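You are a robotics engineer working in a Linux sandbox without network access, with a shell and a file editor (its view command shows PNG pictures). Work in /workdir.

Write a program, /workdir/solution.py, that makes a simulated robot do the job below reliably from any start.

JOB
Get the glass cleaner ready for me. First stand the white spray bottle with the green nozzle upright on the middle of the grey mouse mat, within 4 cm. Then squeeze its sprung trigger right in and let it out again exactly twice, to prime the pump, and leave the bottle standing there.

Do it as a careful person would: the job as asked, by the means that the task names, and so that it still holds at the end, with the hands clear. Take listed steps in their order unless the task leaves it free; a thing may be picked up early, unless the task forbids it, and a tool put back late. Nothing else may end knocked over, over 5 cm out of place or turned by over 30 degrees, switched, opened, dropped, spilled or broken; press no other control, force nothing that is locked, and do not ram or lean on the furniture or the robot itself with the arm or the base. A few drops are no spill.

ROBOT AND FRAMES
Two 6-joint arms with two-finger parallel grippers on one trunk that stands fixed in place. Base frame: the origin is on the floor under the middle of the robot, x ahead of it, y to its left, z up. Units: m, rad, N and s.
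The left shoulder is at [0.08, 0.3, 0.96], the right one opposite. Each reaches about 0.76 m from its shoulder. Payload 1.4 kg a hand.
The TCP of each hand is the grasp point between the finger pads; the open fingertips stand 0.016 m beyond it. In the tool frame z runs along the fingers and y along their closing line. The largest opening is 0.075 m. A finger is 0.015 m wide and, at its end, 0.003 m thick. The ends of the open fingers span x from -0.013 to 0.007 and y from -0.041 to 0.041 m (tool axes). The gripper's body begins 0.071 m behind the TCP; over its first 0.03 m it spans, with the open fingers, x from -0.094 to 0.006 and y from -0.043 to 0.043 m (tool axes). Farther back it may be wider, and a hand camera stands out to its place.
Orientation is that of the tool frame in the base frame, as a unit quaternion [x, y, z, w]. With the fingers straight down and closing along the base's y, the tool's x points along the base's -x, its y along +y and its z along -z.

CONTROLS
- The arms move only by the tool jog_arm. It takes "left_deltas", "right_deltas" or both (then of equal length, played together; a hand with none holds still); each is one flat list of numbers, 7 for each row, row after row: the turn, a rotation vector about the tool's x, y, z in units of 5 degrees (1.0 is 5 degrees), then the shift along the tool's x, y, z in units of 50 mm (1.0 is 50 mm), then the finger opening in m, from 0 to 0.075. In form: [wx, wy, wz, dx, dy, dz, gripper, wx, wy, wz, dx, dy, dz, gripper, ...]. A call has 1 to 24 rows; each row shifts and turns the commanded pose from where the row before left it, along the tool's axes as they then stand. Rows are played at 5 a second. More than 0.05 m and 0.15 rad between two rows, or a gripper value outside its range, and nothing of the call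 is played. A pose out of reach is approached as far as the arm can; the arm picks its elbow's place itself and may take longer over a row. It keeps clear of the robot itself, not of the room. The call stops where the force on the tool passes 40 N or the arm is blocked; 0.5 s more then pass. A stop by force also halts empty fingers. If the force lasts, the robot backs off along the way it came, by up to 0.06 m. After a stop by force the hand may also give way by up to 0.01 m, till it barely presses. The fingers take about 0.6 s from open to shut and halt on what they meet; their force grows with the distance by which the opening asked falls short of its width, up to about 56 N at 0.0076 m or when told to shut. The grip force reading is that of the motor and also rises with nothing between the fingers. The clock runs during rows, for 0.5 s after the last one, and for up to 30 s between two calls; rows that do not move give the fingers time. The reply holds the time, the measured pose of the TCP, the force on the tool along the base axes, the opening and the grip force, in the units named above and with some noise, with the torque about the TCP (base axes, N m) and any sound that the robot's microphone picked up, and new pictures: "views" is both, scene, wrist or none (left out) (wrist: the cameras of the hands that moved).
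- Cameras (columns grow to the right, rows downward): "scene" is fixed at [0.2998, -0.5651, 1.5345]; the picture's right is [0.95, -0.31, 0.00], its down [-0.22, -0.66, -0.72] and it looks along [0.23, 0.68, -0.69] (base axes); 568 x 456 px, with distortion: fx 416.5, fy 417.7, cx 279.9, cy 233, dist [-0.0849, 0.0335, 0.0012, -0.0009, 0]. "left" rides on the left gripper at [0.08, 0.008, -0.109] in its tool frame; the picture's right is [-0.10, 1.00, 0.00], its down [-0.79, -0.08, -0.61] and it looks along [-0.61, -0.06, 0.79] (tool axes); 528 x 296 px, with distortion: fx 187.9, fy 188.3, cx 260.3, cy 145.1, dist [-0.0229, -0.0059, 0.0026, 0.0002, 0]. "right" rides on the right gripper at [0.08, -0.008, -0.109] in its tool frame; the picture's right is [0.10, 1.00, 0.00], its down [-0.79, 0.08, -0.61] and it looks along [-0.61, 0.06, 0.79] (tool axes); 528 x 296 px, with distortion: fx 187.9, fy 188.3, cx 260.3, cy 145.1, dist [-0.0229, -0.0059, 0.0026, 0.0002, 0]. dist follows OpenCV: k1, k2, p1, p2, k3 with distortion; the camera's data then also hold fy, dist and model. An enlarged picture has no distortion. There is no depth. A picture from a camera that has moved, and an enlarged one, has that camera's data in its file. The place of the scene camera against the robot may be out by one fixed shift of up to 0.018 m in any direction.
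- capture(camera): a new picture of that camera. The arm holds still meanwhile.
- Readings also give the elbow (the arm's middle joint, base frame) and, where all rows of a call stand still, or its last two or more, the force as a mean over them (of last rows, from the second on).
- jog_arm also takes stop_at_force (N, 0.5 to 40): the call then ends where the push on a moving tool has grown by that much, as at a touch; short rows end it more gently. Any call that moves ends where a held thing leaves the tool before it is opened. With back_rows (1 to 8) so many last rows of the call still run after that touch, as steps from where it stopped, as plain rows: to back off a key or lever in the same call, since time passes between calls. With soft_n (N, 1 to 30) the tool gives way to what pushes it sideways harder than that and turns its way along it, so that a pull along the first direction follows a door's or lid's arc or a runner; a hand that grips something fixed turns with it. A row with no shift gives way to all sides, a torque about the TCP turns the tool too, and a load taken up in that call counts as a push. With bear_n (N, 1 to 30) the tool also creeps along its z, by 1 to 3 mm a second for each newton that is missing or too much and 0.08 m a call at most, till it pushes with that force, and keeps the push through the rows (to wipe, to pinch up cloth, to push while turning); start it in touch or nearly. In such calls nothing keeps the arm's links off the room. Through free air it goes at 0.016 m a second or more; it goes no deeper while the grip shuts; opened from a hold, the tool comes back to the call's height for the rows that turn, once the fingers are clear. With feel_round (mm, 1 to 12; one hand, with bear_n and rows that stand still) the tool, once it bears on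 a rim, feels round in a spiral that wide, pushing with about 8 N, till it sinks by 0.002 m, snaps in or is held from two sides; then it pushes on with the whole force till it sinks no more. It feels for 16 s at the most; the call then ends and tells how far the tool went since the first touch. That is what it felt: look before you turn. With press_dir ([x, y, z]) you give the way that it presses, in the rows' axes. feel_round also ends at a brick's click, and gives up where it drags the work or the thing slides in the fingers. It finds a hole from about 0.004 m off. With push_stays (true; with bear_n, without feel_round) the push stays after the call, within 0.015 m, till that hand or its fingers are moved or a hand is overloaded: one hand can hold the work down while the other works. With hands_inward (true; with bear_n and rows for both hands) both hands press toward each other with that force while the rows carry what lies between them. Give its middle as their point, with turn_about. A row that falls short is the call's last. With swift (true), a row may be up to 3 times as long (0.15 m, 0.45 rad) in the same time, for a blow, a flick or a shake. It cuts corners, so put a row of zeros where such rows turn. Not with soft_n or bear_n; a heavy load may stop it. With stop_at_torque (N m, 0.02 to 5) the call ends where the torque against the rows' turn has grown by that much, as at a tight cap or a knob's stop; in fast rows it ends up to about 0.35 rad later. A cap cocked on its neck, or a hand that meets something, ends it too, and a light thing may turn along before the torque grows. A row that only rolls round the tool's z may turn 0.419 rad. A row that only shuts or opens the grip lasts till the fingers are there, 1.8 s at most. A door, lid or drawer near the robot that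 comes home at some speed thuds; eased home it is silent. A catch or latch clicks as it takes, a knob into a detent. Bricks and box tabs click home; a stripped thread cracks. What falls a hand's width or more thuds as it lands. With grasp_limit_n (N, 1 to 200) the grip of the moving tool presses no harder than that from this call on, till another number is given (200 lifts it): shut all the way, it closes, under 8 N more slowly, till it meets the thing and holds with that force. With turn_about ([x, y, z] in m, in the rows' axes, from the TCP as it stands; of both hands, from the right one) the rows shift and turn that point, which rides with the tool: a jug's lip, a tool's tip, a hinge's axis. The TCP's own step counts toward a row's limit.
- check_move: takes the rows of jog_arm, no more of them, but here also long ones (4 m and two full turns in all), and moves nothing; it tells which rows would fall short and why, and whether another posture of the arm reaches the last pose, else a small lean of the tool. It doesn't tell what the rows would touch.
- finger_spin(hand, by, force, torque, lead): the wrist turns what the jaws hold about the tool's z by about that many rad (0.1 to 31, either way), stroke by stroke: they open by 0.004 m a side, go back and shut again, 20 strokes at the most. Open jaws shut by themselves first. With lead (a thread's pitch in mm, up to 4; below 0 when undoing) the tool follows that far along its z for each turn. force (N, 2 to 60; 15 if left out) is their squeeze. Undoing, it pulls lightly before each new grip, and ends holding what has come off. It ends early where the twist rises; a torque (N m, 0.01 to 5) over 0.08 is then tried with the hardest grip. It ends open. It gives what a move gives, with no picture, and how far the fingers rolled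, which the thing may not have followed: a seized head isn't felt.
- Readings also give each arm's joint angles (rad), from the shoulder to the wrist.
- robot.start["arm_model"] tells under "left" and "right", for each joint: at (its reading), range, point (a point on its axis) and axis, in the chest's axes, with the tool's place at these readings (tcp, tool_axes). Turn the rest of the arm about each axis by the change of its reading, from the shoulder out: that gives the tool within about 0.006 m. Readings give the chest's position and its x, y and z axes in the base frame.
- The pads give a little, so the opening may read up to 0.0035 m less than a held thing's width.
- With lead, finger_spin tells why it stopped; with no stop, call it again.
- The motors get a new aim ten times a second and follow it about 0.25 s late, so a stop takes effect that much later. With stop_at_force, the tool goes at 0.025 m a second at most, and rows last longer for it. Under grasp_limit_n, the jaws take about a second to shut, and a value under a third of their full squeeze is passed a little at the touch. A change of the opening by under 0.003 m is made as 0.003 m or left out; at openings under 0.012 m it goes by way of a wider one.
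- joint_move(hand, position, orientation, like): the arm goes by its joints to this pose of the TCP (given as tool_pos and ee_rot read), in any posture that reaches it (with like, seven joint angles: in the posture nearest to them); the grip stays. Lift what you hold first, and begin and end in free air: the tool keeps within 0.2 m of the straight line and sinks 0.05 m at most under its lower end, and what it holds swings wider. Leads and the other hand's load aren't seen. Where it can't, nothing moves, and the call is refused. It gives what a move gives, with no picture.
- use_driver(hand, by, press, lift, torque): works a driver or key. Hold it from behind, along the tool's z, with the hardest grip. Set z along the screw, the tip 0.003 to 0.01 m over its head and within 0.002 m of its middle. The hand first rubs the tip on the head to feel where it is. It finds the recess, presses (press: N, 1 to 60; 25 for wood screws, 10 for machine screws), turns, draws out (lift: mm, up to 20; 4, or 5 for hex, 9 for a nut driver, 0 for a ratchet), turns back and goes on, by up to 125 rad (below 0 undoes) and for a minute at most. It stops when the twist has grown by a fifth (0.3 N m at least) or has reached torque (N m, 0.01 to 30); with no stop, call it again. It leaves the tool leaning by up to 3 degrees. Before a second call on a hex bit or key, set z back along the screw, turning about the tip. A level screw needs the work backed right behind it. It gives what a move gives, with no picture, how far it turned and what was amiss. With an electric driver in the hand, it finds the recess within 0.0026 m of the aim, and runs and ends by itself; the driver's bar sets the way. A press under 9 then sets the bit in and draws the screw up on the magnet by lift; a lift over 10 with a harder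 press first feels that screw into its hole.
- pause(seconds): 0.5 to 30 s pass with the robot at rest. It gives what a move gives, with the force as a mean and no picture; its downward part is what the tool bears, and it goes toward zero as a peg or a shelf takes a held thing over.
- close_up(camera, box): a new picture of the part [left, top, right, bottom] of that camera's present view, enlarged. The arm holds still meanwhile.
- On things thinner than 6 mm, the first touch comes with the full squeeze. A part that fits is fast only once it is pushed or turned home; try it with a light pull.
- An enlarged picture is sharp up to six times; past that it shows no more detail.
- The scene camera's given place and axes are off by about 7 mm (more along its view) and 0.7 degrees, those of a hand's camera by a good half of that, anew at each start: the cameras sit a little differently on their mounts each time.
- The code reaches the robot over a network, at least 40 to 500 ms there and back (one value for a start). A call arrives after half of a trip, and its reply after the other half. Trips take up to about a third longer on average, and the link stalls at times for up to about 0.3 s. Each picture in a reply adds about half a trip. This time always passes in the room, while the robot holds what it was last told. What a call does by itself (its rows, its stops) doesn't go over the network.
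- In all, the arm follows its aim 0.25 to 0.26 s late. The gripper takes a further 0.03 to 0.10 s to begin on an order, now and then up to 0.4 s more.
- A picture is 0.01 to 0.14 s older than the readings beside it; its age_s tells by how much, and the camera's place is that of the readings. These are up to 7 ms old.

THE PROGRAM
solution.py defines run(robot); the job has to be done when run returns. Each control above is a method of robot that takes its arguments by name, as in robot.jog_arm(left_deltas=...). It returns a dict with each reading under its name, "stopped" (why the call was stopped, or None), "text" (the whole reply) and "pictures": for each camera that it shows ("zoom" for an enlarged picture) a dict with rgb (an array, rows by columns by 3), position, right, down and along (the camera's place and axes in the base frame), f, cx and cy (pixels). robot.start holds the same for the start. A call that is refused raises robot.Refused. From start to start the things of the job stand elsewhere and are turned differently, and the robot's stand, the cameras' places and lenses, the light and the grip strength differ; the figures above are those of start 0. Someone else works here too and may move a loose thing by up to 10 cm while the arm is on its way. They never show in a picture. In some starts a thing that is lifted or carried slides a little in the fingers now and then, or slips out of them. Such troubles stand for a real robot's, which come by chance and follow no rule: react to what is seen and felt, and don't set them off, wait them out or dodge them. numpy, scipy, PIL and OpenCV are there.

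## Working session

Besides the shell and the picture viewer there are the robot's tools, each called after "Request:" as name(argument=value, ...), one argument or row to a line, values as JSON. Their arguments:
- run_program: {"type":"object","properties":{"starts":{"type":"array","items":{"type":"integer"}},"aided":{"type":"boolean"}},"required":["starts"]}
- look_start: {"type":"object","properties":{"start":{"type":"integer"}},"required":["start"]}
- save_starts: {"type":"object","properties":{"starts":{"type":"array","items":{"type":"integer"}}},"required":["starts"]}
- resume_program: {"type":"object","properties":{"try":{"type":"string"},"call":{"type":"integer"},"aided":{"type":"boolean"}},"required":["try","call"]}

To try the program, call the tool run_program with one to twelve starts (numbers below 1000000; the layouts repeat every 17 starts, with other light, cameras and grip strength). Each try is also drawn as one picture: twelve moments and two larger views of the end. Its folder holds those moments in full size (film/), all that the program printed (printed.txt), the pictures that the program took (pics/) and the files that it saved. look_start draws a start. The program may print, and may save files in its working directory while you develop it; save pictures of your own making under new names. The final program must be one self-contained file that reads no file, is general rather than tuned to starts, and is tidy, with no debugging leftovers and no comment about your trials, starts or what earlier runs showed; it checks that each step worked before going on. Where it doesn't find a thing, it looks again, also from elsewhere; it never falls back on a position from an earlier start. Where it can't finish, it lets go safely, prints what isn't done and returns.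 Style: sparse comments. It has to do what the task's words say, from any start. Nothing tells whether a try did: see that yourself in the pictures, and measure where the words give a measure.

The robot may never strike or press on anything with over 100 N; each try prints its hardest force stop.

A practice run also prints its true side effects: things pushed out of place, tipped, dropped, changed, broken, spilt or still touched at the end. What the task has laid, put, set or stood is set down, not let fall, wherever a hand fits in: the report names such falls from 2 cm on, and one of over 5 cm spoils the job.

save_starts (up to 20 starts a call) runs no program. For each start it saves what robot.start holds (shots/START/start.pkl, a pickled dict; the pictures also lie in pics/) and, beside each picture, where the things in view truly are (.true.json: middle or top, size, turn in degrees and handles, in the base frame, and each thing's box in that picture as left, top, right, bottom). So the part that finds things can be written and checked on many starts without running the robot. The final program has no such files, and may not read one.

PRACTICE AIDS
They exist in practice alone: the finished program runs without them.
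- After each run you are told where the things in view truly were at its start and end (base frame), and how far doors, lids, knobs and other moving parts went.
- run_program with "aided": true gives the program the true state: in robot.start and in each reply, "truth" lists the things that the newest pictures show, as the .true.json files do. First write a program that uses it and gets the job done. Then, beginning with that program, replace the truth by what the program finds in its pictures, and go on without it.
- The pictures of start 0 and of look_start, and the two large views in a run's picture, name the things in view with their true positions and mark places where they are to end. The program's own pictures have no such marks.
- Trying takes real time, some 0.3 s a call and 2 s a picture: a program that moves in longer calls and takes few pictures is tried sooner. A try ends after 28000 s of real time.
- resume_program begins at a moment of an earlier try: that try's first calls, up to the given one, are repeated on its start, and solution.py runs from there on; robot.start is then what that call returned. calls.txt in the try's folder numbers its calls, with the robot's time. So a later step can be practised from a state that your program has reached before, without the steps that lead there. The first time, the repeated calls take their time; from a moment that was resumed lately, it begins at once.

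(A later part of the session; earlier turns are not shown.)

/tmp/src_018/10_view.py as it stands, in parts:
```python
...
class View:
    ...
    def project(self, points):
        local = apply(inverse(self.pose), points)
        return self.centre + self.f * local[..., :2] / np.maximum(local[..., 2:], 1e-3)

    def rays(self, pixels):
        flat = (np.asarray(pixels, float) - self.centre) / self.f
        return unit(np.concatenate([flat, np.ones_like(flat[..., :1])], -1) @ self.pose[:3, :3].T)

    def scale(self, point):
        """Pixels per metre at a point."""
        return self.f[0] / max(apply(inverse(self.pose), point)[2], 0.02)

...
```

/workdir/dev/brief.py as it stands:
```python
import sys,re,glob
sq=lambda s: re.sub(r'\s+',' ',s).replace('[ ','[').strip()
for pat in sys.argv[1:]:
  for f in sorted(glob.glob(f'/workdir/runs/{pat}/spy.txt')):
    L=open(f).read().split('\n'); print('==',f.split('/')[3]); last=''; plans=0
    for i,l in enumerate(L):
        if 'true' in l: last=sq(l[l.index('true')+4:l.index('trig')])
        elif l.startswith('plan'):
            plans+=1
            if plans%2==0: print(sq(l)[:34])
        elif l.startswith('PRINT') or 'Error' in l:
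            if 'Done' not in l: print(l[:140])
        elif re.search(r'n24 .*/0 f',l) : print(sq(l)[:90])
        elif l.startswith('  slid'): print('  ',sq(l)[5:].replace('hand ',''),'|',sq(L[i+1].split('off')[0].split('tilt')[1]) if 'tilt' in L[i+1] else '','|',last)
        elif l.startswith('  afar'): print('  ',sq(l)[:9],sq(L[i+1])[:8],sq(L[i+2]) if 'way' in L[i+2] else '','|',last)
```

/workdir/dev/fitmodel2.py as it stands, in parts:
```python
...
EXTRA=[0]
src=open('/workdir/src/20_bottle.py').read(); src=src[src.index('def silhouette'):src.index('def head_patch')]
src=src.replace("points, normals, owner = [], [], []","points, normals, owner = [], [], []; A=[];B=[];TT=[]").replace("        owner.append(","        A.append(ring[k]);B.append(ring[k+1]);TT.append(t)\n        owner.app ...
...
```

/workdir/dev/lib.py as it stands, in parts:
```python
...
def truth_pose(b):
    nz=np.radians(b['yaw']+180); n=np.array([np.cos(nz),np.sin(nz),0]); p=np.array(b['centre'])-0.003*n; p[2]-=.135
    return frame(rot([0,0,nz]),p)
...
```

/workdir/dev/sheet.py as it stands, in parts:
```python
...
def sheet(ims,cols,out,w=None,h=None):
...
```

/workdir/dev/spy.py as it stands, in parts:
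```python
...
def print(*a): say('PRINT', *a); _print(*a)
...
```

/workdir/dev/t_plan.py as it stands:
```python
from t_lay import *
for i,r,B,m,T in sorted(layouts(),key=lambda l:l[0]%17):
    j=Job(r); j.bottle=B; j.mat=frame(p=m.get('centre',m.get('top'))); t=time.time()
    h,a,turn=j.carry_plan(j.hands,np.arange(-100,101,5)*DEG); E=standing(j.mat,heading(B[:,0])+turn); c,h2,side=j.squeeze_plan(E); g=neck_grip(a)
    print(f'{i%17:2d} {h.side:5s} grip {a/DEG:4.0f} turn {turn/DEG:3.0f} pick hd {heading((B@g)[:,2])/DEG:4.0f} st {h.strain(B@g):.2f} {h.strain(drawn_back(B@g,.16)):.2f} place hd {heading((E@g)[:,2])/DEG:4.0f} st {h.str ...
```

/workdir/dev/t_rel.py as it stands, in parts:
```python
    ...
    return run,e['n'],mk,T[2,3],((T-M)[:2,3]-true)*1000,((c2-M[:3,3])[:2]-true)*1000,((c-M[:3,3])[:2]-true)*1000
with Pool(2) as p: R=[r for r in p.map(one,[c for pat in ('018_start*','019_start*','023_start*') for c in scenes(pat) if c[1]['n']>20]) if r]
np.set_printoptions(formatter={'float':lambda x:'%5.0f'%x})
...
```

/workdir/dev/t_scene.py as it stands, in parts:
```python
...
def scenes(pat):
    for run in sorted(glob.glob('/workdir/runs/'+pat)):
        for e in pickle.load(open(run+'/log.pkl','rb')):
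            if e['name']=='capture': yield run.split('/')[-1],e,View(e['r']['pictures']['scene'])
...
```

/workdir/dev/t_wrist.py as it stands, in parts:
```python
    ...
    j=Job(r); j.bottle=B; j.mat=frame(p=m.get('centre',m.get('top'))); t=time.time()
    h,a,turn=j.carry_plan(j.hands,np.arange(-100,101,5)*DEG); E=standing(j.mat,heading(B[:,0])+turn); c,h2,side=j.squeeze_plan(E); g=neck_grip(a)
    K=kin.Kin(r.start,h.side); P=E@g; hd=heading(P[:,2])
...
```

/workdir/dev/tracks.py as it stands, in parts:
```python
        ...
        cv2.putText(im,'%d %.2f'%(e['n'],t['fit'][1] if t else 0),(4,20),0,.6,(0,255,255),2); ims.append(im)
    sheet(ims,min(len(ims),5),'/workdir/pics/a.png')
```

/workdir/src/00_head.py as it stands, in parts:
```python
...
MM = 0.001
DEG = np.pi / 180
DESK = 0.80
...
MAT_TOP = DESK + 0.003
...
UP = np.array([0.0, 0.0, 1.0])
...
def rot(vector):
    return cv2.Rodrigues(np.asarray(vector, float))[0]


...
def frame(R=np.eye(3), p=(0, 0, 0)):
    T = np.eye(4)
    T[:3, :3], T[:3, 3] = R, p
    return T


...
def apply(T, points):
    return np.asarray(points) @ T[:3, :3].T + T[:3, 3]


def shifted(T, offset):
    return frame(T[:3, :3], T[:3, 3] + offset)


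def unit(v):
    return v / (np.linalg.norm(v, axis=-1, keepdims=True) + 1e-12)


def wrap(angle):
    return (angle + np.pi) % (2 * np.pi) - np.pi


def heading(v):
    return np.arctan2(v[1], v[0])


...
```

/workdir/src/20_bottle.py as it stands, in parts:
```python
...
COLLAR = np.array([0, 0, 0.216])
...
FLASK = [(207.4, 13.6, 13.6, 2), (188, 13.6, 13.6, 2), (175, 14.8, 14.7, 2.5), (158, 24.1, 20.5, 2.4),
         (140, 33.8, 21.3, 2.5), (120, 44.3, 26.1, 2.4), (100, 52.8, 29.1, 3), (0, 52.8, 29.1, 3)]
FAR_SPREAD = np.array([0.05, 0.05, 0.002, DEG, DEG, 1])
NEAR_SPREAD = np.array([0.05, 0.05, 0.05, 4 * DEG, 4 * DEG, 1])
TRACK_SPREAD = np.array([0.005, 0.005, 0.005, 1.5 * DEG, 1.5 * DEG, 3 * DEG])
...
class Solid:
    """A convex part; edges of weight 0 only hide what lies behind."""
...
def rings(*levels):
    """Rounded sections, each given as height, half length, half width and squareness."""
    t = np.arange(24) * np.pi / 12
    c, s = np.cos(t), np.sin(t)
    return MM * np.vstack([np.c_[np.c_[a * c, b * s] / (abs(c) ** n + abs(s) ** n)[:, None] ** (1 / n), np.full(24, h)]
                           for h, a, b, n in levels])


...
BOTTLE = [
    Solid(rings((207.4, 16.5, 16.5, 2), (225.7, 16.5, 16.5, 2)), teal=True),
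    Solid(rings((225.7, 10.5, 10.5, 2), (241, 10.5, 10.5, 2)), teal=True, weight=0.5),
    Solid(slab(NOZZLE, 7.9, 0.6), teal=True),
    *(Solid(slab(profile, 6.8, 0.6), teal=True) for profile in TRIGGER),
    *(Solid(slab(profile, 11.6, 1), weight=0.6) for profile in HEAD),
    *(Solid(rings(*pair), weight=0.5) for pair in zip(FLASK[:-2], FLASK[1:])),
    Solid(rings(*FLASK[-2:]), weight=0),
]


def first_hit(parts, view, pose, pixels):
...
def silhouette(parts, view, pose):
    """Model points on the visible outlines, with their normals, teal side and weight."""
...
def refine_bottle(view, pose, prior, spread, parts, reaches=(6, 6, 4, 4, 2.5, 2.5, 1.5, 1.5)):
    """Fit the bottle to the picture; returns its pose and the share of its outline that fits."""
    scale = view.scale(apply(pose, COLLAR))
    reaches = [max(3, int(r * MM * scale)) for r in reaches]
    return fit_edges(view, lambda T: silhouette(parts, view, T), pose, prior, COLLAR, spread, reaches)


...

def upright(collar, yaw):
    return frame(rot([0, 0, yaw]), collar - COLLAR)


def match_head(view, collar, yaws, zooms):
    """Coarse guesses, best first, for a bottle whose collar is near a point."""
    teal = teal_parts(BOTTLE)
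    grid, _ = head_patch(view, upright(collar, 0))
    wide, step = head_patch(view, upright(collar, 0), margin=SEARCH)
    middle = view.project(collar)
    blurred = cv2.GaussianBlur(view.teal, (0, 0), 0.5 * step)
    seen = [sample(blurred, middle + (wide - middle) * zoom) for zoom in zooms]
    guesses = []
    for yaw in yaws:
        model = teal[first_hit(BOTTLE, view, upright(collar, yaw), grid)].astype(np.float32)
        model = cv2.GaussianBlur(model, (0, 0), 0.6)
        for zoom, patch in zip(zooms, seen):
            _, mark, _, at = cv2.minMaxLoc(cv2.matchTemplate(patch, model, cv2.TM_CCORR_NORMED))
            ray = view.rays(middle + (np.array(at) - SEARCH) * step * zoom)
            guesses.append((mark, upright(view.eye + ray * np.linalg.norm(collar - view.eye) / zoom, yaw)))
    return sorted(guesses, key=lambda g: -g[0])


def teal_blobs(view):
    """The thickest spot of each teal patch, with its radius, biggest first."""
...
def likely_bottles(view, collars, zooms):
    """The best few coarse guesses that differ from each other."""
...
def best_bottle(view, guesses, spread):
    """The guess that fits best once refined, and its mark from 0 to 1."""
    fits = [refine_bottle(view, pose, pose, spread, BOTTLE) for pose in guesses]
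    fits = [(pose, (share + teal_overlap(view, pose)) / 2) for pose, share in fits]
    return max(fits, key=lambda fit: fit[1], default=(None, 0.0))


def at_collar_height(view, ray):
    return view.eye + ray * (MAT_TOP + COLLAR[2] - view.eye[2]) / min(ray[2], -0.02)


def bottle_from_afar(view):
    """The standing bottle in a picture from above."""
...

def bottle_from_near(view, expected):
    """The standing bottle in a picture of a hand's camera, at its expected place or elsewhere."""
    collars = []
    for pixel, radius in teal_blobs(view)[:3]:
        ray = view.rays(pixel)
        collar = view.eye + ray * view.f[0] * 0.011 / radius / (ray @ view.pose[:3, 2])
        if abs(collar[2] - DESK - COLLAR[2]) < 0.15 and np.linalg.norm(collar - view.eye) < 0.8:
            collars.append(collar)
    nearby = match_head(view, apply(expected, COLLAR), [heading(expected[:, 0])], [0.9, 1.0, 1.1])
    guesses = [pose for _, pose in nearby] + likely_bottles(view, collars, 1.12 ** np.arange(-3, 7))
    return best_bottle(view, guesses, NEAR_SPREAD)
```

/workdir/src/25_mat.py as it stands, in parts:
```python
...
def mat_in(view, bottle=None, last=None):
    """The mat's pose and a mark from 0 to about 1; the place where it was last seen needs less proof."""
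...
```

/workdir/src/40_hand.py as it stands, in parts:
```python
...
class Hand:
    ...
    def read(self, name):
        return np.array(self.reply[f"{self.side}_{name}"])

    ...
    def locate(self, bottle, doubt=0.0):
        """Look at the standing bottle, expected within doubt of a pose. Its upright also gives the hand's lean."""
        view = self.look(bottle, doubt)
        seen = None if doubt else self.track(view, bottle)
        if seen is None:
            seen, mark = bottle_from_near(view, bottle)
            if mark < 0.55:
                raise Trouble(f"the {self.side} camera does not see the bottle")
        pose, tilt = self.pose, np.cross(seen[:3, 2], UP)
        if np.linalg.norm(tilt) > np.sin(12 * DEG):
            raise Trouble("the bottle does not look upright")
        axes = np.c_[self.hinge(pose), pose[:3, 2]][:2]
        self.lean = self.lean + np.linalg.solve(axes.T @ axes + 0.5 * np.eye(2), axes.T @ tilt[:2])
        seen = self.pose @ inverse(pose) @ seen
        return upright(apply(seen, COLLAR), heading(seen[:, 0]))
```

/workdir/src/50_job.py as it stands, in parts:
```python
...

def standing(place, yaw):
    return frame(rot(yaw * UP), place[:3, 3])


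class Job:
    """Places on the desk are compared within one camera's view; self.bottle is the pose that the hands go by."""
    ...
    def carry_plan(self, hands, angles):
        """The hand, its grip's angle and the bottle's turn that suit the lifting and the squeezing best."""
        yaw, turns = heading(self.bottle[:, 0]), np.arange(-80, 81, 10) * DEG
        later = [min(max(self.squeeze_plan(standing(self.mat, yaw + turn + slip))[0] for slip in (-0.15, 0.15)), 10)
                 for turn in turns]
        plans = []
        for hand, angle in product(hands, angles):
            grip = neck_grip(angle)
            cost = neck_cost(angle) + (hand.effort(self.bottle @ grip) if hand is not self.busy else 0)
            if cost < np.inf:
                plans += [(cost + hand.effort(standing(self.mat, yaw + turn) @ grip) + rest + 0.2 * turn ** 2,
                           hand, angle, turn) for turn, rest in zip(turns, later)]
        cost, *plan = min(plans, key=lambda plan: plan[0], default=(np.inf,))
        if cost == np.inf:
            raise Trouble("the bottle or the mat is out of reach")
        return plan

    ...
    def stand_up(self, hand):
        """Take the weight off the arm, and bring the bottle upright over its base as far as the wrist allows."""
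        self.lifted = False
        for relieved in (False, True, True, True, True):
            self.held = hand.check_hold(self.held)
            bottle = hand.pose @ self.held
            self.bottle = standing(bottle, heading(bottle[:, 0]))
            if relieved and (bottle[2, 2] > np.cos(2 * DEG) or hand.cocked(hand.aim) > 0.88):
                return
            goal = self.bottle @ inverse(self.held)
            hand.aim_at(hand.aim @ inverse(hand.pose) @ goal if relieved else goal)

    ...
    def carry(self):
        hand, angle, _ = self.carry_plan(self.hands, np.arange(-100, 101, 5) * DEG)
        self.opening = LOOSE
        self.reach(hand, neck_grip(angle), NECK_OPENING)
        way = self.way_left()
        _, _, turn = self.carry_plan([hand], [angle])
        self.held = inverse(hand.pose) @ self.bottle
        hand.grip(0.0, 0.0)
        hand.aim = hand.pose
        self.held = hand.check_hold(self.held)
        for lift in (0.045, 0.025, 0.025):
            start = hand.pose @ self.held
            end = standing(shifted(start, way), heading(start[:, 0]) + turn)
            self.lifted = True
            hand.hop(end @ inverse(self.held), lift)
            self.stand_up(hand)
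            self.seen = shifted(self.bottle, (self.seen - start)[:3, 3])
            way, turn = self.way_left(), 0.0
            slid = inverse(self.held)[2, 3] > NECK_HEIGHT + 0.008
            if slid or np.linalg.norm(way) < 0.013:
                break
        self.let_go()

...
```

Request:
run_program(
  starts=[75,34,0],
  aided=true,
)

```text
start 75: the program ran to its end; ended at 202 s after 73 calls; force stops 0; side effects: none; picture: runs/025_start75/film.png
truly, at the start (base frame, m): spray bottle middle [0.711, -0.118, 0.935], turned 155.0 degrees; mouse mat middle [0.496, 0.113, 0.802], turned 144.0 degrees; spray bottle trigger middle [0.745, -0.133, 1.025], turned to -0.0 degrees (shut 0.0, open 20.0); dial middle [0.78, 0.34, 0.848], turned to 0.0 degrees (shut 0.0, open 355.0); timer middle [0.78, 0.34, 0.817], turned -100.0 degrees; mobile phone middle [0.75, 0.108, 0.805], turned -115.0 degrees; yellow order book cover middle [0.651, 0.101, 0.63], turned to -0.0 degrees (shut 0.0, open 185.0); yellow order book middle [0.647, 0.1, 0.625], turned -6.0 degrees
truly, at the end (base frame, m): spray bottle middle [0.477, 0.097, 0.938], turned 110.0 degrees; mouse mat middle [0.496, 0.113, 0.802], turned 144.0 degrees; spray bottle trigger middle [0.49, 0.063, 1.029], turned to -0.0 degrees (shut 0.0, open 20.0); keyboard middle [0.65, 0.665, 0.813], turned -88.0 degrees
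truly, parts that move: spray bottle trigger turns from 0 (shut) to 20 (open) degrees: -0 at the start, -0 to 20 on the way, -0 at the end; dial turns from 0 (shut) to 355 (open) degrees: 0 at the start, 0 to 0 on the way, 0 at the end; yellow order book cover turns from 0 (shut) to 185 (open) degrees: -0 at the start, -0 to -0 on the way, -0 at the end; red hardback notebook cover turns from 0 (shut) to 185 (open) degrees: -0 at the start, -0 to -0 on the way, -0 at the end; maroon notebook cover turns from 0 (shut) to 180 (open) degrees: 0 at the start, 0 to 0 on the way, 0 at the end; lilac notebook cover turns from 0 (shut) to 180 (open) degrees: 0 at the start, 0 to 0 on the way, 0 at the end; white notebook cover turns from 0 (shut) to 180 (open) degrees: 0 at the start, 0 to 0 on the way, 0 at the end; tablet cover turns from 0 (shut) to 180 (open) degrees: -0 at the start, -0 to -0 on the way, -0 at the end
Done: the bottle stands on the middle of the mat and its pump is primed.

start 34: the program ran to its end; ended at 210 s after 72 calls; force stops 0; side effects: none; picture: runs/025_start34/film.png
truly, at the start (base frame, m): spray bottle middle [0.736, 0.059, 0.935], turned 117.0 degrees; mouse mat middle [0.511, 0.288, 0.802], turned -109.0 degrees; spray bottle trigger middle [0.753, 0.026, 1.025], turned to -0.0 degrees (shut 0.0, open 20.0); yellow order book cover middle [0.651, 0.251, 0.63], turned to -0.0 degrees (shut 0.0, open 185.0); mobile phone middle [0.75, 0.258, 0.805], turned -115.0 degrees; yellow order book middle [0.647, 0.25, 0.625], turned -6.0 degrees; dial middle [0.78, 0.49, 0.848], turned to 0.0 degrees (shut 0.0, open 355.0); timer middle [0.78, 0.49, 0.817], turned -100.0 degrees
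truly, at the end (base frame, m): spray bottle middle [0.502, 0.278, 0.938], turned 132.0 degrees; mouse mat middle [0.511, 0.288, 0.802], turned -109.0 degrees; spray bottle trigger middle [0.527, 0.251, 1.029], turned to -0.0 degrees (shut 0.0, open 20.0)
truly, parts that move: spray bottle trigger turns from 0 (shut) to 20 (open) degrees: -0 at the start, -0 to 20 on the way, -0 at the end; yellow order book cover turns from 0 (shut) to 185 (open) degrees: -0 at the start, -0 to -0 on the way, -0 at the end; dial turns from 0 (shut) to 355 (open) degrees: 0 at the start, 0 to 0 on the way, 0 at the end; white notebook cover turns from 0 (shut) to 180 (open) degrees: 0 at the start, 0 to 0 on the way, 0 at the end; red hardback notebook cover turns from 0 (shut) to 185 (open) degrees: -0 at the start, -0 to -0 on the way, -0 at the end; lilac notebook cover turns from 0 (shut) to 180 (open) degrees: 0 at the start, 0 to 0 on the way, 0 at the end; maroon notebook cover turns from 0 (shut) to 180 (open) degrees: 0 at the start, 0 to 0 on the way, 0 at the end; tablet cover turns from 0 (shut) to 180 (open) degrees: -0 at the start, -0 to -0 on the way, -0 at the end
Done: the bottle stands on the middle of the mat and its pump is primed.

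start 0: the program ran to its end; ended at 174 s after 58 calls; force stops 0; side effects: none; picture: runs/025_start0/film.png
truly, at the start (base frame, m): spray bottle middle [0.736, 0.059, 0.935], turned 117.0 degrees; mouse mat middle [0.511, 0.288, 0.802], turned -109.0 degrees; spray bottle trigger middle [0.753, 0.026, 1.025], turned to -0.0 degrees (shut 0.0, open 20.0); yellow order book cover middle [0.651, 0.251, 0.63], turned to -0.0 degrees (shut 0.0, open 185.0); mobile phone middle [0.75, 0.258, 0.805], turned -115.0 degrees; yellow order book middle [0.647, 0.25, 0.625], turned -6.0 degrees; dial middle [0.78, 0.49, 0.848], turned to 0.0 degrees (shut 0.0, open 355.0); timer middle [0.78, 0.49, 0.817], turned -100.0 degrees
truly, at the end (base frame, m): spray bottle middle [0.5, 0.285, 0.938], turned 134.0 degrees; mouse mat middle [0.511, 0.288, 0.802], turned -108.0 degrees; spray bottle trigger middle [0.526, 0.258, 1.029], turned to -0.0 degrees (shut 0.0, open 20.0)
truly, parts that move: spray bottle trigger turns from 0 (shut) to 20 (open) degrees: -0 at the start, -0 to 20 on the way, -0 at the end; yellow order book cover turns from 0 (shut) to 185 (open) degrees: -0 at the start, -0 to -0 on the way, -0 at the end; dial turns from 0 (shut) to 355 (open) degrees: 0 at the start, 0 to 0 on the way, 0 at the end; tablet cover turns from 0 (shut) to 180 (open) degrees: -0 at the start, -0 to -0 on the way, -0 at the end; red hardback notebook cover turns from 0 (shut) to 185 (open) degrees: -0 at the start, -0 to -0 on the way, -0 at the end; lilac notebook cover turns from 0 (shut) to 180 (open) degrees: 0 at the start, 0 to 0 on the way, 0 at the end; white notebook cover turns from 0 (shut) to 180 (open) degrees: 0 at the start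, 0 to 0 on the way, 0 at the end; maroon notebook cover turns from 0 (shut) to 180 (open) degrees: 0 at the start, 0 to 0 on the way, 0 at the end
Done: the bottle stands on the middle of the mat and its pump is primed.
```

```bash
cd /workdir; python3 dev/brief.py '025_start*' | cut -c1-200; sed -n '/#17 /,/#30/p' runs/025_start34/spy.txt | grep -v true | cut -c1-150
```

```text
== 025_start0
   afar 0.88 mat 0.99  | [736. 59. 935.] yaw -63.0 tilt 0
   afar 0.82 mat 0.79 way [-227.8 236.7 0. ] | [738. 59. 935.] yaw -63.0 tilt 1
plan left grip 65 turn 20 from [73
   0.67 [4.7 0. 185. ] yaw 66.4 pitch -4.9 roll -0.5 | [1. 0.1] | [738. 59. 935.] yaw -63.0 tilt 1
#20 t58 l n24 p [498.5 297.4 1011.1] F [0.3 -0.2 -3.2] w31.5/0 f56
   0.68 [3.1 -0.3 184.3] yaw 66.1 pitch -7.8 roll -1.5 | [3.5 -0.5] | [510. 296. 940.] yaw -43.0 tilt 3
   0.73 [3.2 -0.3 184.6] yaw 66.0 pitch -7.4 roll -1.1 | [0.7 -0.1] | [505. 297. 938.] yaw -43.0 tilt 1
   afar 0.84 mat 0.99 way [5.1 -14.2 0. ] | [505. 297. 938.] yaw -43.0 tilt 1
#26 t78 l n24 p [496.5 287.2 1010. ] F [-0.1 1. 0.6] w31.3/0 f55
   0.74 [2.6 -0.3 184.2] yaw 66.3 pitch -9.1 roll -1.3 | [3. -0.2] | [508. 287. 940.] yaw -43.0 tilt 3
   0.74 [2.4 -0.4 184.4] yaw 66.4 pitch -9.1 roll -1.3 | [1.6 0. ] | [504. 288. 939.] yaw -43.0 tilt 1
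   afar 0.84 mat 0.97 way [4.4 -5.4 0. ] | [504. 288. 939.] yaw -43.0 tilt 1
   afar 0.89 mat 0.99  | [500. 287. 938.] yaw -45.0 tilt 0
   afar 0.55 mat 0.98 way [10.2 -2.7 0. ] | [501. 287. 938.] yaw -45.0 tilt 0
   afar 0.89 mat 0.99  | [500. 285. 938.] yaw -46.0 tilt 0
== 025_start34
   afar 0.81 mat 0.94  | [736. 59. 935.] yaw -63.0 tilt 0
   afar 0.78 mat 0.53 way [-228.5 233.6 -0. ] | [736. 59. 935.] yaw -63.0 tilt 0
plan right grip 90 turn 20 from [7
   0.79 [2.7 0.1 186.5] yaw 90.0 pitch -2.7 roll 0.5 | [-0.8 -0. ] | [736. 59. 935.] yaw -63.0 tilt 0
#18 t46 r n24 p [504.1 296.7 1024.8] F [3.6 4.8 0.7] w32.2/0 f56
   0.66 [-3.4 -0.2 204.5] yaw 100.9 pitch -18.2 roll -0.8 | [10.3 7.5] | [500. 277. 940.] yaw -54.0 tilt 13
   0.68 [-2.5 -0.2 202.4] yaw 102.2 pitch -18.4 roll -2.0 | [1.6 -1.2] | [478. 261. 939.] yaw -54.0 tilt 2
   afar 0.80 mat 1.04 way [32.3 25. -0. ] | [478. 261. 939.] yaw -54.0 tilt 2
   afar 0.90 mat 1.05  | [474. 258. 938.] yaw -56.0 tilt 0
   afar 0.86 mat 1.05 way [36.2 29.3 -0. ] | [474. 258. 938.] yaw -56.0 tilt 0
plan right grip 90 turn 10 from [4
   0.70 [3.7 0.3 186.2] yaw 89.2 pitch -2.7 roll 0.4 | [-0.6 -0.2] | [474. 258. 938.] yaw -56.0 tilt 0
#41 t126 r n24 p [501.3 290.6 1009.2] F [-0.2 -0.3 1.3] w31.0/0 f56
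   0.76 [3. 0.3 185.9] yaw 89.5 pitch -4.6 roll 0.6 | [1.6 1.7] | [510. 286. 939.] yaw -46.0 tilt 4
   0.74 [2.5 0.2 185.8] yaw 89.6 pitch -6.2 roll 0.7 | [0.9 0.6] | [507. 283. 939.] yaw -46.0 tilt 2
   afar 0.84 mat 1.01 way [1. 4.7 -0. ] | [507. 283. 939.] yaw -46.0 tilt 2
   afar 0.91 mat 1.02  | [503. 280. 938.] yaw -46.0 tilt 0
   afar 0.82 mat 1.02 way [7.8 9.9 -0. ] | [503. 280. 938.] yaw -46.0 tilt 0
   afar 0.91 mat 1.02  | [502. 278. 938.] yaw -48.0 tilt 0
== 025_start75
   afar 0.92 mat 0.91  | [711. -118. 935.] yaw -25.0 tilt 0
   afar 0.89 mat 1.09 way [-207.1 209.1 -0. ] | [711. -118. 935.] yaw -25.0 tilt 0
plan right grip 70 turn -20 from [
   0.73 [4.5 -0.3 184.7] yaw 70.0 pitch -4.3 roll 0.2 | [0.1 0.1] | [711. -118. 935.] yaw -25.0 tilt 0
#17 t41 r n24 p [503.6 97.1 1025.2] F [1.4 -0.2 3.6] w34.3/0 f52
   0.64 [6.7 -0.6 209.4] yaw 98.3 pitch -16.7 roll -7.9 | [11.4 -4.6] | [496. 102. 942.] yaw -74.0 tilt 12
   0.67 [6.7 -0.8 209.5] yaw 99.4 pitch -17.0 roll -8.5 | [2.1 -0.1] | [472. 115. 939.] yaw -74.0 tilt 2
   0.67 [6.7 -0.7 209.6] yaw 99.2 pitch -17.1 roll -8.4 | [0.4 -0.3] | [468. 114. 939.] yaw -74.0 tilt 1
   afar 0.86 mat 0.93 way [18.2 -11.4 -0. ] | [468. 114. 939.] yaw -74.0 tilt 1
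   afar 0.91 mat 0.94  | [466. 113. 938.] yaw -76.0 tilt 0
   afar 0.87 mat 0.93 way [19.9 -9.5 -0. ] | [466. 113. 938.] yaw -76.0 tilt 0
plan right grip 95 turn 10 from [4
   0.71 [2.3 -0.6 187.2] yaw 95.3 pitch -5.1 roll 0.9 | [0.7 0.8] | [467. 113. 938.] yaw -77.0 tilt 0
#42 t122 r n24 p [481.8 102.8 1000. ] F [-1.1 -1.5 -0.3] w30.4/0 f52
   0.67 [2.8 -0.1 185.3] yaw 95.0 pitch -5.9 roll 0.3 | [1.3 0.4] | [484. 101. 939.] yaw -67.0 tilt 2
   0.66 [2.9 -0.1 185.2] yaw 95.0 pitch -6.0 roll 0.4 | [0.9 0.6] | [483. 101. 939.] yaw -67.0 tilt 2
   afar 0.84 mat 0.91 way [3. 1.2 -0. ] | [483. 101. 939.] yaw -67.0 tilt 2
   afar 0.89 mat 0.92  | [479. 99. 938.] yaw -67.0 tilt 0
   afar 0.86 mat 0.92 way [7.9 2.4 -0. ] | [479. 100. 938.] yaw -67.0 tilt 0
   afar 0.90 mat 0.92  | [477. 97. 938.] yaw -70.0 tilt 0
#17 t41 r n6 p [ 728.1   64.  1002.5] F [-12.   -5.2  -0.6] w31.5/0 f56   
#18 t46 r n24 p [ 504.1  296.7 1024.8] F [3.6 4.8 0.7] w32.2/0 f56   
  slid 0.66 hand [ -3.4  -0.2 204.5] yaw 100.9 pitch -18.2 roll -0.8
  held foot [464.8 267.7 826.2] tilt [10.3  7.5] off [-0.9  1.2 22.2]
#20 t63 r n6 p [ 469.4  269.7 1025.7] F [ 5.5  9.7 -2.2] w32.2/0 f56   
  slid 0.68 hand [ -2.5  -0.2 202.4] yaw 102.2 pitch -18.4 roll -2.0
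  held foot [462.  272.3 823.4] tilt [ 1.6 -1.2] off [-2.1  0.4  5. ]
  afar 0.80 [476.2 252.1 803. ] -53
  mat 1.04 [508.5 277.1 802.9] 72
  way [32.3 25.  -0. ]
#23 t72 r n5 p [ 468.9  268.8 1020.3] F [ 1.9  2.8 -1.5] w39.2/39 f0   
#24 t77 r n18 p [ 396.6  193.3 1025.4] F [ 2.9  4.  -2.4] w39.2/39 f0   
#25 t82 r n24 p [ 540.7 -333.1 1033.6] F [ 3.8  0.5 -1.2] w39.2/39 f0   
#26 t88 r n22 p [ 276.5 -614.5 1043.5] F [2.5 0.1 3. ] w39.2/39 f0   
  afar 0.90 [472.3 247.8 803. ] -57
  mat 1.05 [508.5 277.1 803. ] 72
plan right grip 90 turn 10 from [472.3 247.8 803. ] -57
#28 t96 r n24 p [ 526.  -211.3 1008.7] F [-2.5 -1.3  2.8] w56.3/56 f0   
#29 t100 r n19 p [334.7 156.1 992.4] F [-1.6 -7.   2.3] w56.3/56 f0   
```

```bash
cd /workdir/dev; cat t_scene.py | head -30; cat > t_foot.py <<'EOF'
from t_scene import *
from multiprocessing import Pool
cv2.setNumThreads(1)
WHOLE=BOTTLE[:-1]+[Solid(rings(*FLASK[-2:]),weight=1)]
def one(c):
    run,e,v=c; T,mk=bottle_from_afar(v)
    im=np.clip(255*(v.rgb/255)**.8,0,255).astype('u1')[...,::-1].copy(); c=apply(T,[0,0,.07]); half=.11*v.scale(c); m=v.project(c); out=300; k=out/(2*half)
    im=cv2.warpAffine(im,np.array([[k,0,out/2-k*m[0]],[0,k,out/2-k*m[1]]]),(out,out),flags=cv2.INTER_CUBIC)
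    P,N,S,W=silhouette(WHOLE,v,T)
    for p in v.project(apply(T,P))[::2]:
        q=(p-m)*k+out/2; cv2.circle(im,(int(q[0]*16),int(q[1]*16)),12,(0,0,255),-1,cv2.LINE_AA,4)
    cv2.putText(im,run[9:],(4,20),0,.6,(0,255,255),2)
    return im
last={}
for pat in ('023_start*','024_start*','025_start75'):
    for c in scenes(pat):
        if c[0]!='024_start75': last[c[0]]=c
with Pool(2) as p: R=p.map(one,list(last.values()))
sheet(R,4,'/workdir/pics/a.png')
EOF
python3 t_foot.py
```

```text
from lib import *
def scenes(pat):
    for run in sorted(glob.glob('/workdir/runs/'+pat)):
        for e in pickle.load(open(run+'/log.pkl','rb')):
            if e['name']=='capture': yield run.split('/')[-1],e,View(e['r']['pictures']['scene'])
def dmat(im,v,T,col):
    if T is None: return
    c=np.c_[np.array([(1,1),(-1,1),(-1,-1),(1,-1)])*MAT_SIZE/2,np.zeros(4)]
    for p in v.project(apply(T,c)): cv2.circle(im,tuple(int(x) for x in p),2,col,-1)
if __name__=='__main__':
    ims=[]
    for run,e,v in scenes('01[57]_start[169]'):
        T,m=mat_in(v); im=v.rgb.astype('u1')[...,::-1].copy(); dmat(im,v,T,(0,0,255)); cv2.putText(im,'%s %d %.2f'%(run[9:],e['n'],m),(4,20),0,.6,(0,255,255),2); ims.append(im)
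    sheet(ims,4,'../pics/a.png',480,385)Traceback (most recent call last):
  File "/workdir/dev/t_foot.py", line 16, in <module>
    for c in scenes(pat):
             ~~~~~~^^^^^
  File "/workdir/dev/t_scene.py", line 5, in scenes
    if e['name']=='capture': yield run.split('/')[-1],e,View(e['r']['pictures']['scene'])
                                                             ~~~~~~~~~~~~~~~~~~^^^^^^^^^
KeyError: 'scene'
```

View /workdir/pics/a.png

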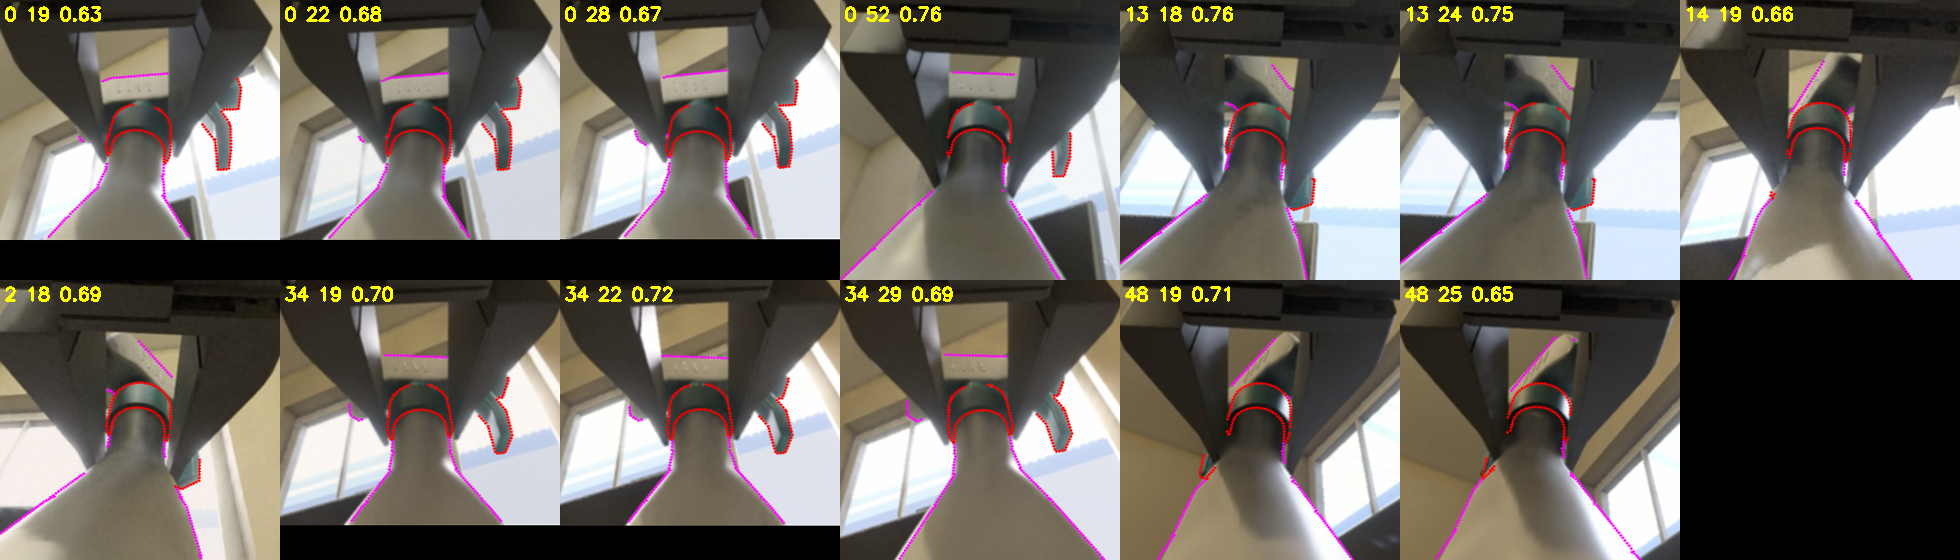

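```bash
cd /workdir/dev; sed -i "s/if e\['name'\]=='capture':/if e['name']=='capture' and 'scene' in e['r']['pictures']:/" t_scene.py; python3 t_foot.py
```

```text
(no output)
```

View /workdir/pics/a.png

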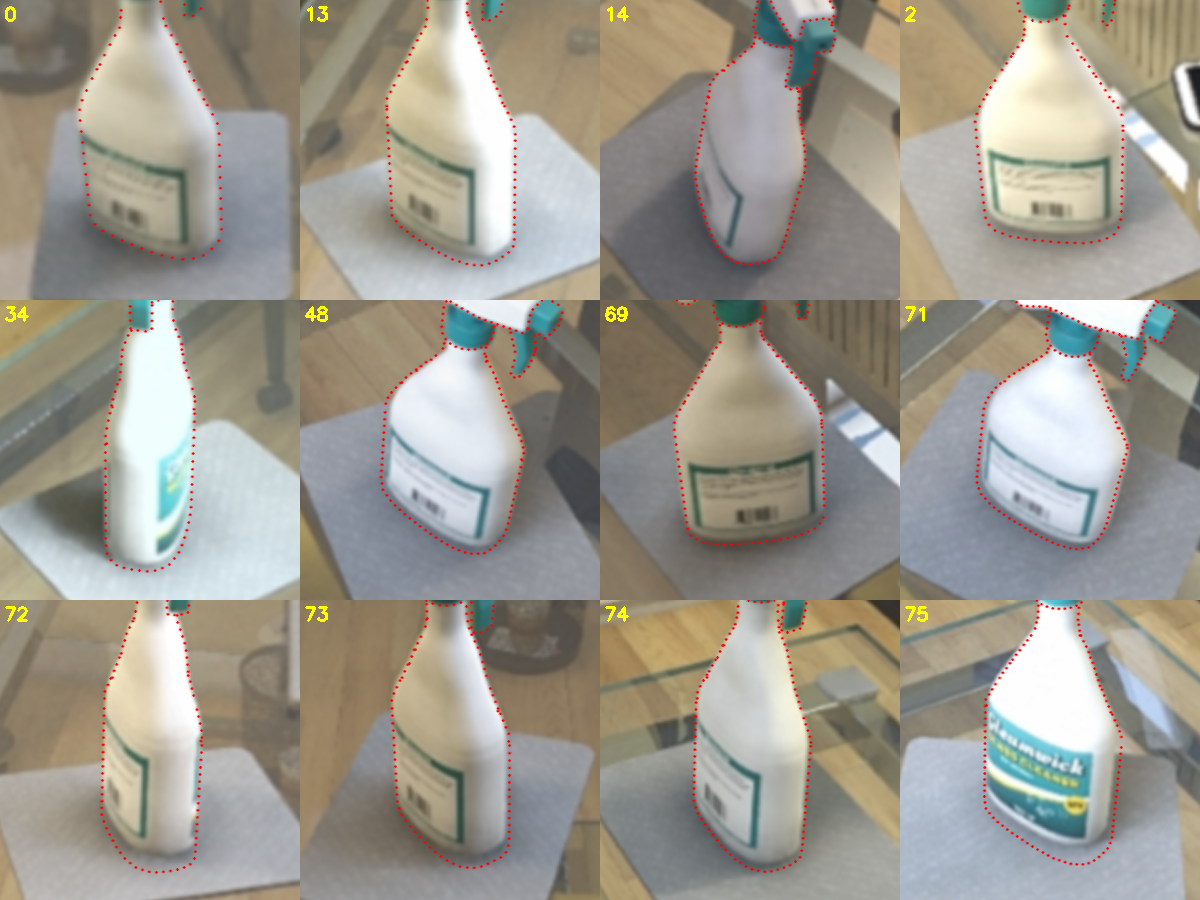

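```bash
cd /workdir/dev; cat > t_foot2.py <<'EOF'
from t_scene import *
from multiprocessing import Pool
cv2.setNumThreads(1)
def foot(v,T,zb,sp,reaches):
    W=BOTTLE[:-1]+[Solid(rings(FLASK[-2],(zb,52.8,29.1,3)),weight=1)]
    U,sh=refine_bottle(v,T,T,sp,W,reaches); ray=U[:3,3]-v.eye
    return v.eye+ray*(MAT_TOP-v.eye[2])/ray[2]
def one(c):
    run,e,v=c; TT={t['name']:t for t in e['r']['truth']}; t=TT.get('spray bottle'); m=TT.get('mouse mat')
    if t is None or m is None or t['tilt']>0: return
    B=truth_pose(t); mc=np.array(m['centre'])
    if np.linalg.norm((B[:3,3]-mc)[:2])>.05: return
    T,mk=bottle_from_afar(v)
    if mk<.68: return
    M,mm=mat_in(v,T)
    if mm<.78: return
    true=(B[:3,3]-mc)[:2]; d=unit((mc-v.eye)[:2]); A=np.array([d,[-d[1],d[0]]])
    sp=np.array([.03,.03,.02,1.5*DEG,1.5*DEG,.1])
    return run,e['n'],[A@((p-M[:3,3])[:2]-true)*1000 for p in [T[:3,3]]+[foot(v,T,zb,sp,(8,8,6,6,4,4,3,3)) for zb in (3,6,9)]]
with Pool(2) as p: R=[r for r in p.map(one,[c for pat in ('018_start*','019_start*','02[345]_start*') for c in scenes(pat) if c[1]['n']>20]) if r]
np.set_printoptions(formatter={'float':lambda x:'%4.0f'%x})
last={r[0]:r for r in R}
for r in last.values(): print(r[0],r[1],*r[2])
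for k in range(4): print(np.percentile([np.linalg.norm(r[2][k]) for r in R],[50,90,100]),np.mean([r[2][k] for r in R],0))
EOF
python3 t_foot2.py
```

```text
018_start0 60 [   2   -2] [   3    0] [   0    0] [  -3    0]
018_start11 50 [  -3    2] [  -1   -0] [  -3   -0] [  -5    0]
018_start14 116 [   3    1] [   3    1] [   1    1] [  -1    1]
018_start3 51 [  -6   -1] [  -1   -2] [  -3   -2] [  -2   -1]
018_start4 55 [  -2   -0] [   2   -1] [  -1   -1] [  -3   -1]
019_start17 56 [  -7   -2] [  -0   -2] [  -2   -1] [  -4   -1]
019_start31 52 [  -2   -3] [   1    0] [  -0    0] [  -2    0]
019_start48 88 [  -7    2] [  -3   -1] [  -5   -1] [  -6   -1]
023_start0 82 [   2   -3] [   4   -0] [   1   -0] [  -3   -0]
023_start13 55 [  -3   -2] [   2    0] [  -2   -0] [  -5   -0]
023_start14 51 [   3    1] [   3    2] [   1    2] [  -1    2]
023_start2 48 [  -9    3] [  -1    1] [  -4    1] [  -6    1]
023_start34 79 [  -3   -0] [   3    1] [  -0    1] [  -4    1]
023_start48 58 [  -6    2] [  -4   -1] [  -5   -0] [  -7   -0]
024_start69 49 [  -2   -0] [   1   -0] [  -1   -0] [  -4   -0]
024_start71 55 [  -2    2] [   0   -1] [  -1   -1] [  -3   -1]
024_start72 56 [ -17    3] [  -0    3] [  -4    3] [  -7    3]
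024_start73 48 [ -10   -2] [  -1    0] [  -4    0] [  -7    0]
024_start74 50 [  -1   -1] [   4   -1] [   1   -0] [  -2   -0]
025_start0 58 [   2   -3] [   4   -1] [   1   -1] [  -3   -1]
025_start34 72 [  -3    0] [   3    2] [   0    2] [  -3    2]
025_start75 38 [ -12    5] [   2    7] [  -1    7] [  -4    7]
[   4    9   18] [  -3   -0]
[   3    4   11] [   1    0]
[   2    5    7] [  -1    0]
[   3    7    8] [  -4    0]
```

```bash
cd /workdir; python3 - <<'EOF'
p='src/20_bottle.py'; s=open(p).read()
s=s.replace("(0, 52.8, 29.1, 3)]","(5, 52.8, 29.1, 3)]")
s=s.replace('''    Solid(rings(*FLASK[-2:]), weight=0),
]
''','''    Solid(rings(*FLASK[-2:]), weight=0),
]
WITH_FOOT = BOTTLE[:-1] + [Solid(rings(*FLASK[-2:]))]
''')
s=s.replace("NEAR_SPREAD =","FOOT_SPREAD = np.array([0.03, 0.03, 0.02, 1.5 * DEG, 1.5 * DEG, 0.1])\nNEAR_SPREAD =",1)
a=s.index('def at_collar_height'); b=s.index('def bottle_from_near')
s=s[:a]+'''def at_height(view, ray, height):
    return view.eye + ray * (height - view.eye[2]) / min(ray[2], -0.02)


def bottle_from_afar(view):
    """The standing bottle in a picture from above. Its foot gives its place, as that shares the mat's plane."""
    collars = []
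    for pixel, radius in teal_blobs(view):
        collar = at_height(view, view.rays(pixel), DESK + COLLAR[2])
        if 0.25 < collar[0] < 0.95 and abs(collar[1]) < 0.65 and 5 * MM < radius / view.scale(collar) < 22 * MM:
            collars.append(collar)
    pose, mark = best_bottle(view, likely_bottles(view, collars[:8], [1.0]), FAR_SPREAD)
    if pose is None:
        return None, 0.0
    pose, _ = refine_bottle(view, pose, pose, FOOT_SPREAD, WITH_FOOT, (8, 8, 6, 6, 4, 4, 3, 3))
    return standing(at_height(view, pose[:3, 3] - view.eye, MAT_TOP), heading(pose[:, 0])), mark


'''+s[b:]
s=s.replace('''def upright(collar, yaw):
    return frame(rot([0, 0, yaw]), collar - COLLAR)
''','''def standing(foot, yaw):
    return frame(rot(yaw * UP), foot)
''')
s=s.replace("upright(collar, 0)","standing(collar - COLLAR, 0)").replace("upright(collar, yaw)","standing(collar - COLLAR, yaw)")
s=s.replace("            guesses.append((mark, upright(view.eye + ray * np.linalg.norm(collar - view.eye) / zoom, yaw)))",
"            guesses.append((mark, standing(view.eye + ray * np.linalg.norm(collar - view.eye) / zoom - COLLAR, yaw)))")
open(p,'w').write(s)
p='src/40_hand.py'; s=open(p).read()
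s=s.replace("return upright(apply(seen, COLLAR), heading(seen[:, 0]))","return standing(apply(seen, COLLAR) - COLLAR, heading(seen[:, 0]))")
open(p,'w').write(s)
p='src/50_job.py'; s=open(p).read()
s=s.replace('''def standing(place, yaw):
    return frame(rot(yaw * UP), place[:3, 3])


''','')
s=s.replace("standing(self.mat, yaw + turn + slip)","standing(middle, yaw + turn + slip)").replace("standing(self.mat, yaw + turn)","standing(middle, yaw + turn)")
s=s.replace("        yaw, turns = heading(self.bottle[:, 0]), np.arange(-80, 81, 10) * DEG\n","        middle, yaw, turns = self.mat[:3, 3], heading(self.bottle[:, 0]), np.arange(-80, 81, 10) * DEG\n")
s=s.replace("standing(bottle, heading(bottle[:, 0]))","standing(bottle[:3, 3], heading(bottle[:, 0]))")
s=s.replace("standing(shifted(start, way), heading(start[:, 0]) + turn)","standing(start[:3, 3] + way, heading(start[:, 0]) + turn)")
open(p,'w').write(s)
EOF
grep -n "upright(\|standing(" src/*.py; sed -i 's/standing(j.mat,/standing(j.mat[:3,3],/' dev/t_plan.py dev/t_wrist.py; ./build.sh spy; cd dev; cat > t_rel.py <<'EOF'
from t_scene import *
from multiprocessing import Pool
cv2.setNumThreads(1)
def one(c):
    run,e,v=c; TT={t['name']:t for t in e['r']['truth']}; t=TT.get('spray bottle'); m=TT.get('mouse mat')
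    if t is None or m is None or t['tilt']>2: return
    B=truth_pose(t); mc=np.array(m['centre'])
    T,mk=bottle_from_afar(v)
    if mk<.65: return
    M,mm=mat_in(v,T)
    if mm<.78: return
    true=(B[:3,3]-mc)[:2]
    return run,e['n'],mk,t['tilt'],np.linalg.norm(true)<.06,((T-M)[:2,3]-true)*1000,np.degrees(wrap(heading(T[:,0])-heading(B[:,0])))
with Pool(2) as p: R=[r for r in p.map(one,[c for pat in sys.argv[1:] for c in scenes(pat)]) if r]
np.set_printoptions(formatter={'float':lambda x:'%5.0f'%x})
for r in R:
    if np.linalg.norm(r[5])>(7 if r[4] else 14) or abs(r[6])>7: print(*r)
for on in (True,False): print(on,np.percentile([np.linalg.norm(r[5]) for r in R if r[4]==on],[50,90,100]))
EOF
python3 t_rel.py '019_start*' '02[345]_start*'
```

```text
src/20_bottle.py:178:def standing(foot, yaw):
src/20_bottle.py:185:    grid, _ = head_patch(view, standing(collar - COLLAR, 0))
src/20_bottle.py:186:    wide, step = head_patch(view, standing(collar - COLLAR, 0), margin=SEARCH)
src/20_bottle.py:192:        model = teal[first_hit(BOTTLE, view, standing(collar - COLLAR, yaw), grid)].astype(np.float32)
src/20_bottle.py:197:            guesses.append((mark, standing(view.eye + ray * np.linalg.norm(collar - view.eye) / zoom - COLLAR, yaw)))
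src/20_bottle.py:247:    return standing(at_height(view, pose[:3, 3] - view.eye, MAT_TOP), heading(pose[:, 0])), mark
src/40_hand.py:270:        return standing(apply(seen, COLLAR) - COLLAR, heading(seen[:, 0]))
src/50_job.py:82:        later = [min(max(self.squeeze_plan(standing(middle, yaw + turn + slip))[0] for slip in (-0.15, 0.15)), 10)
src/50_job.py:89:                plans += [(cost + hand.effort(standing(middle, yaw + turn) @ grip) + rest + 0.2 * turn ** 2,
src/50_job.py:135:            self.bottle = standing(bottle[:3, 3], heading(bottle[:, 0]))
src/50_job.py:167:            end = standing(start[:3, 3] + way, heading(start[:, 0]) + turn)
024_start72 21 0.7511253168593568 2 True [   -7    -4] -2.0769154396526157
024_start72 29 0.8122881016717547 1 True [   -7     2] -2.4875640030198825
025_start75 28 0.9119400984824629 0 True [    7    -1] -0.8360051329390215
True [    2     6     8]
False [    6     9    12]
```

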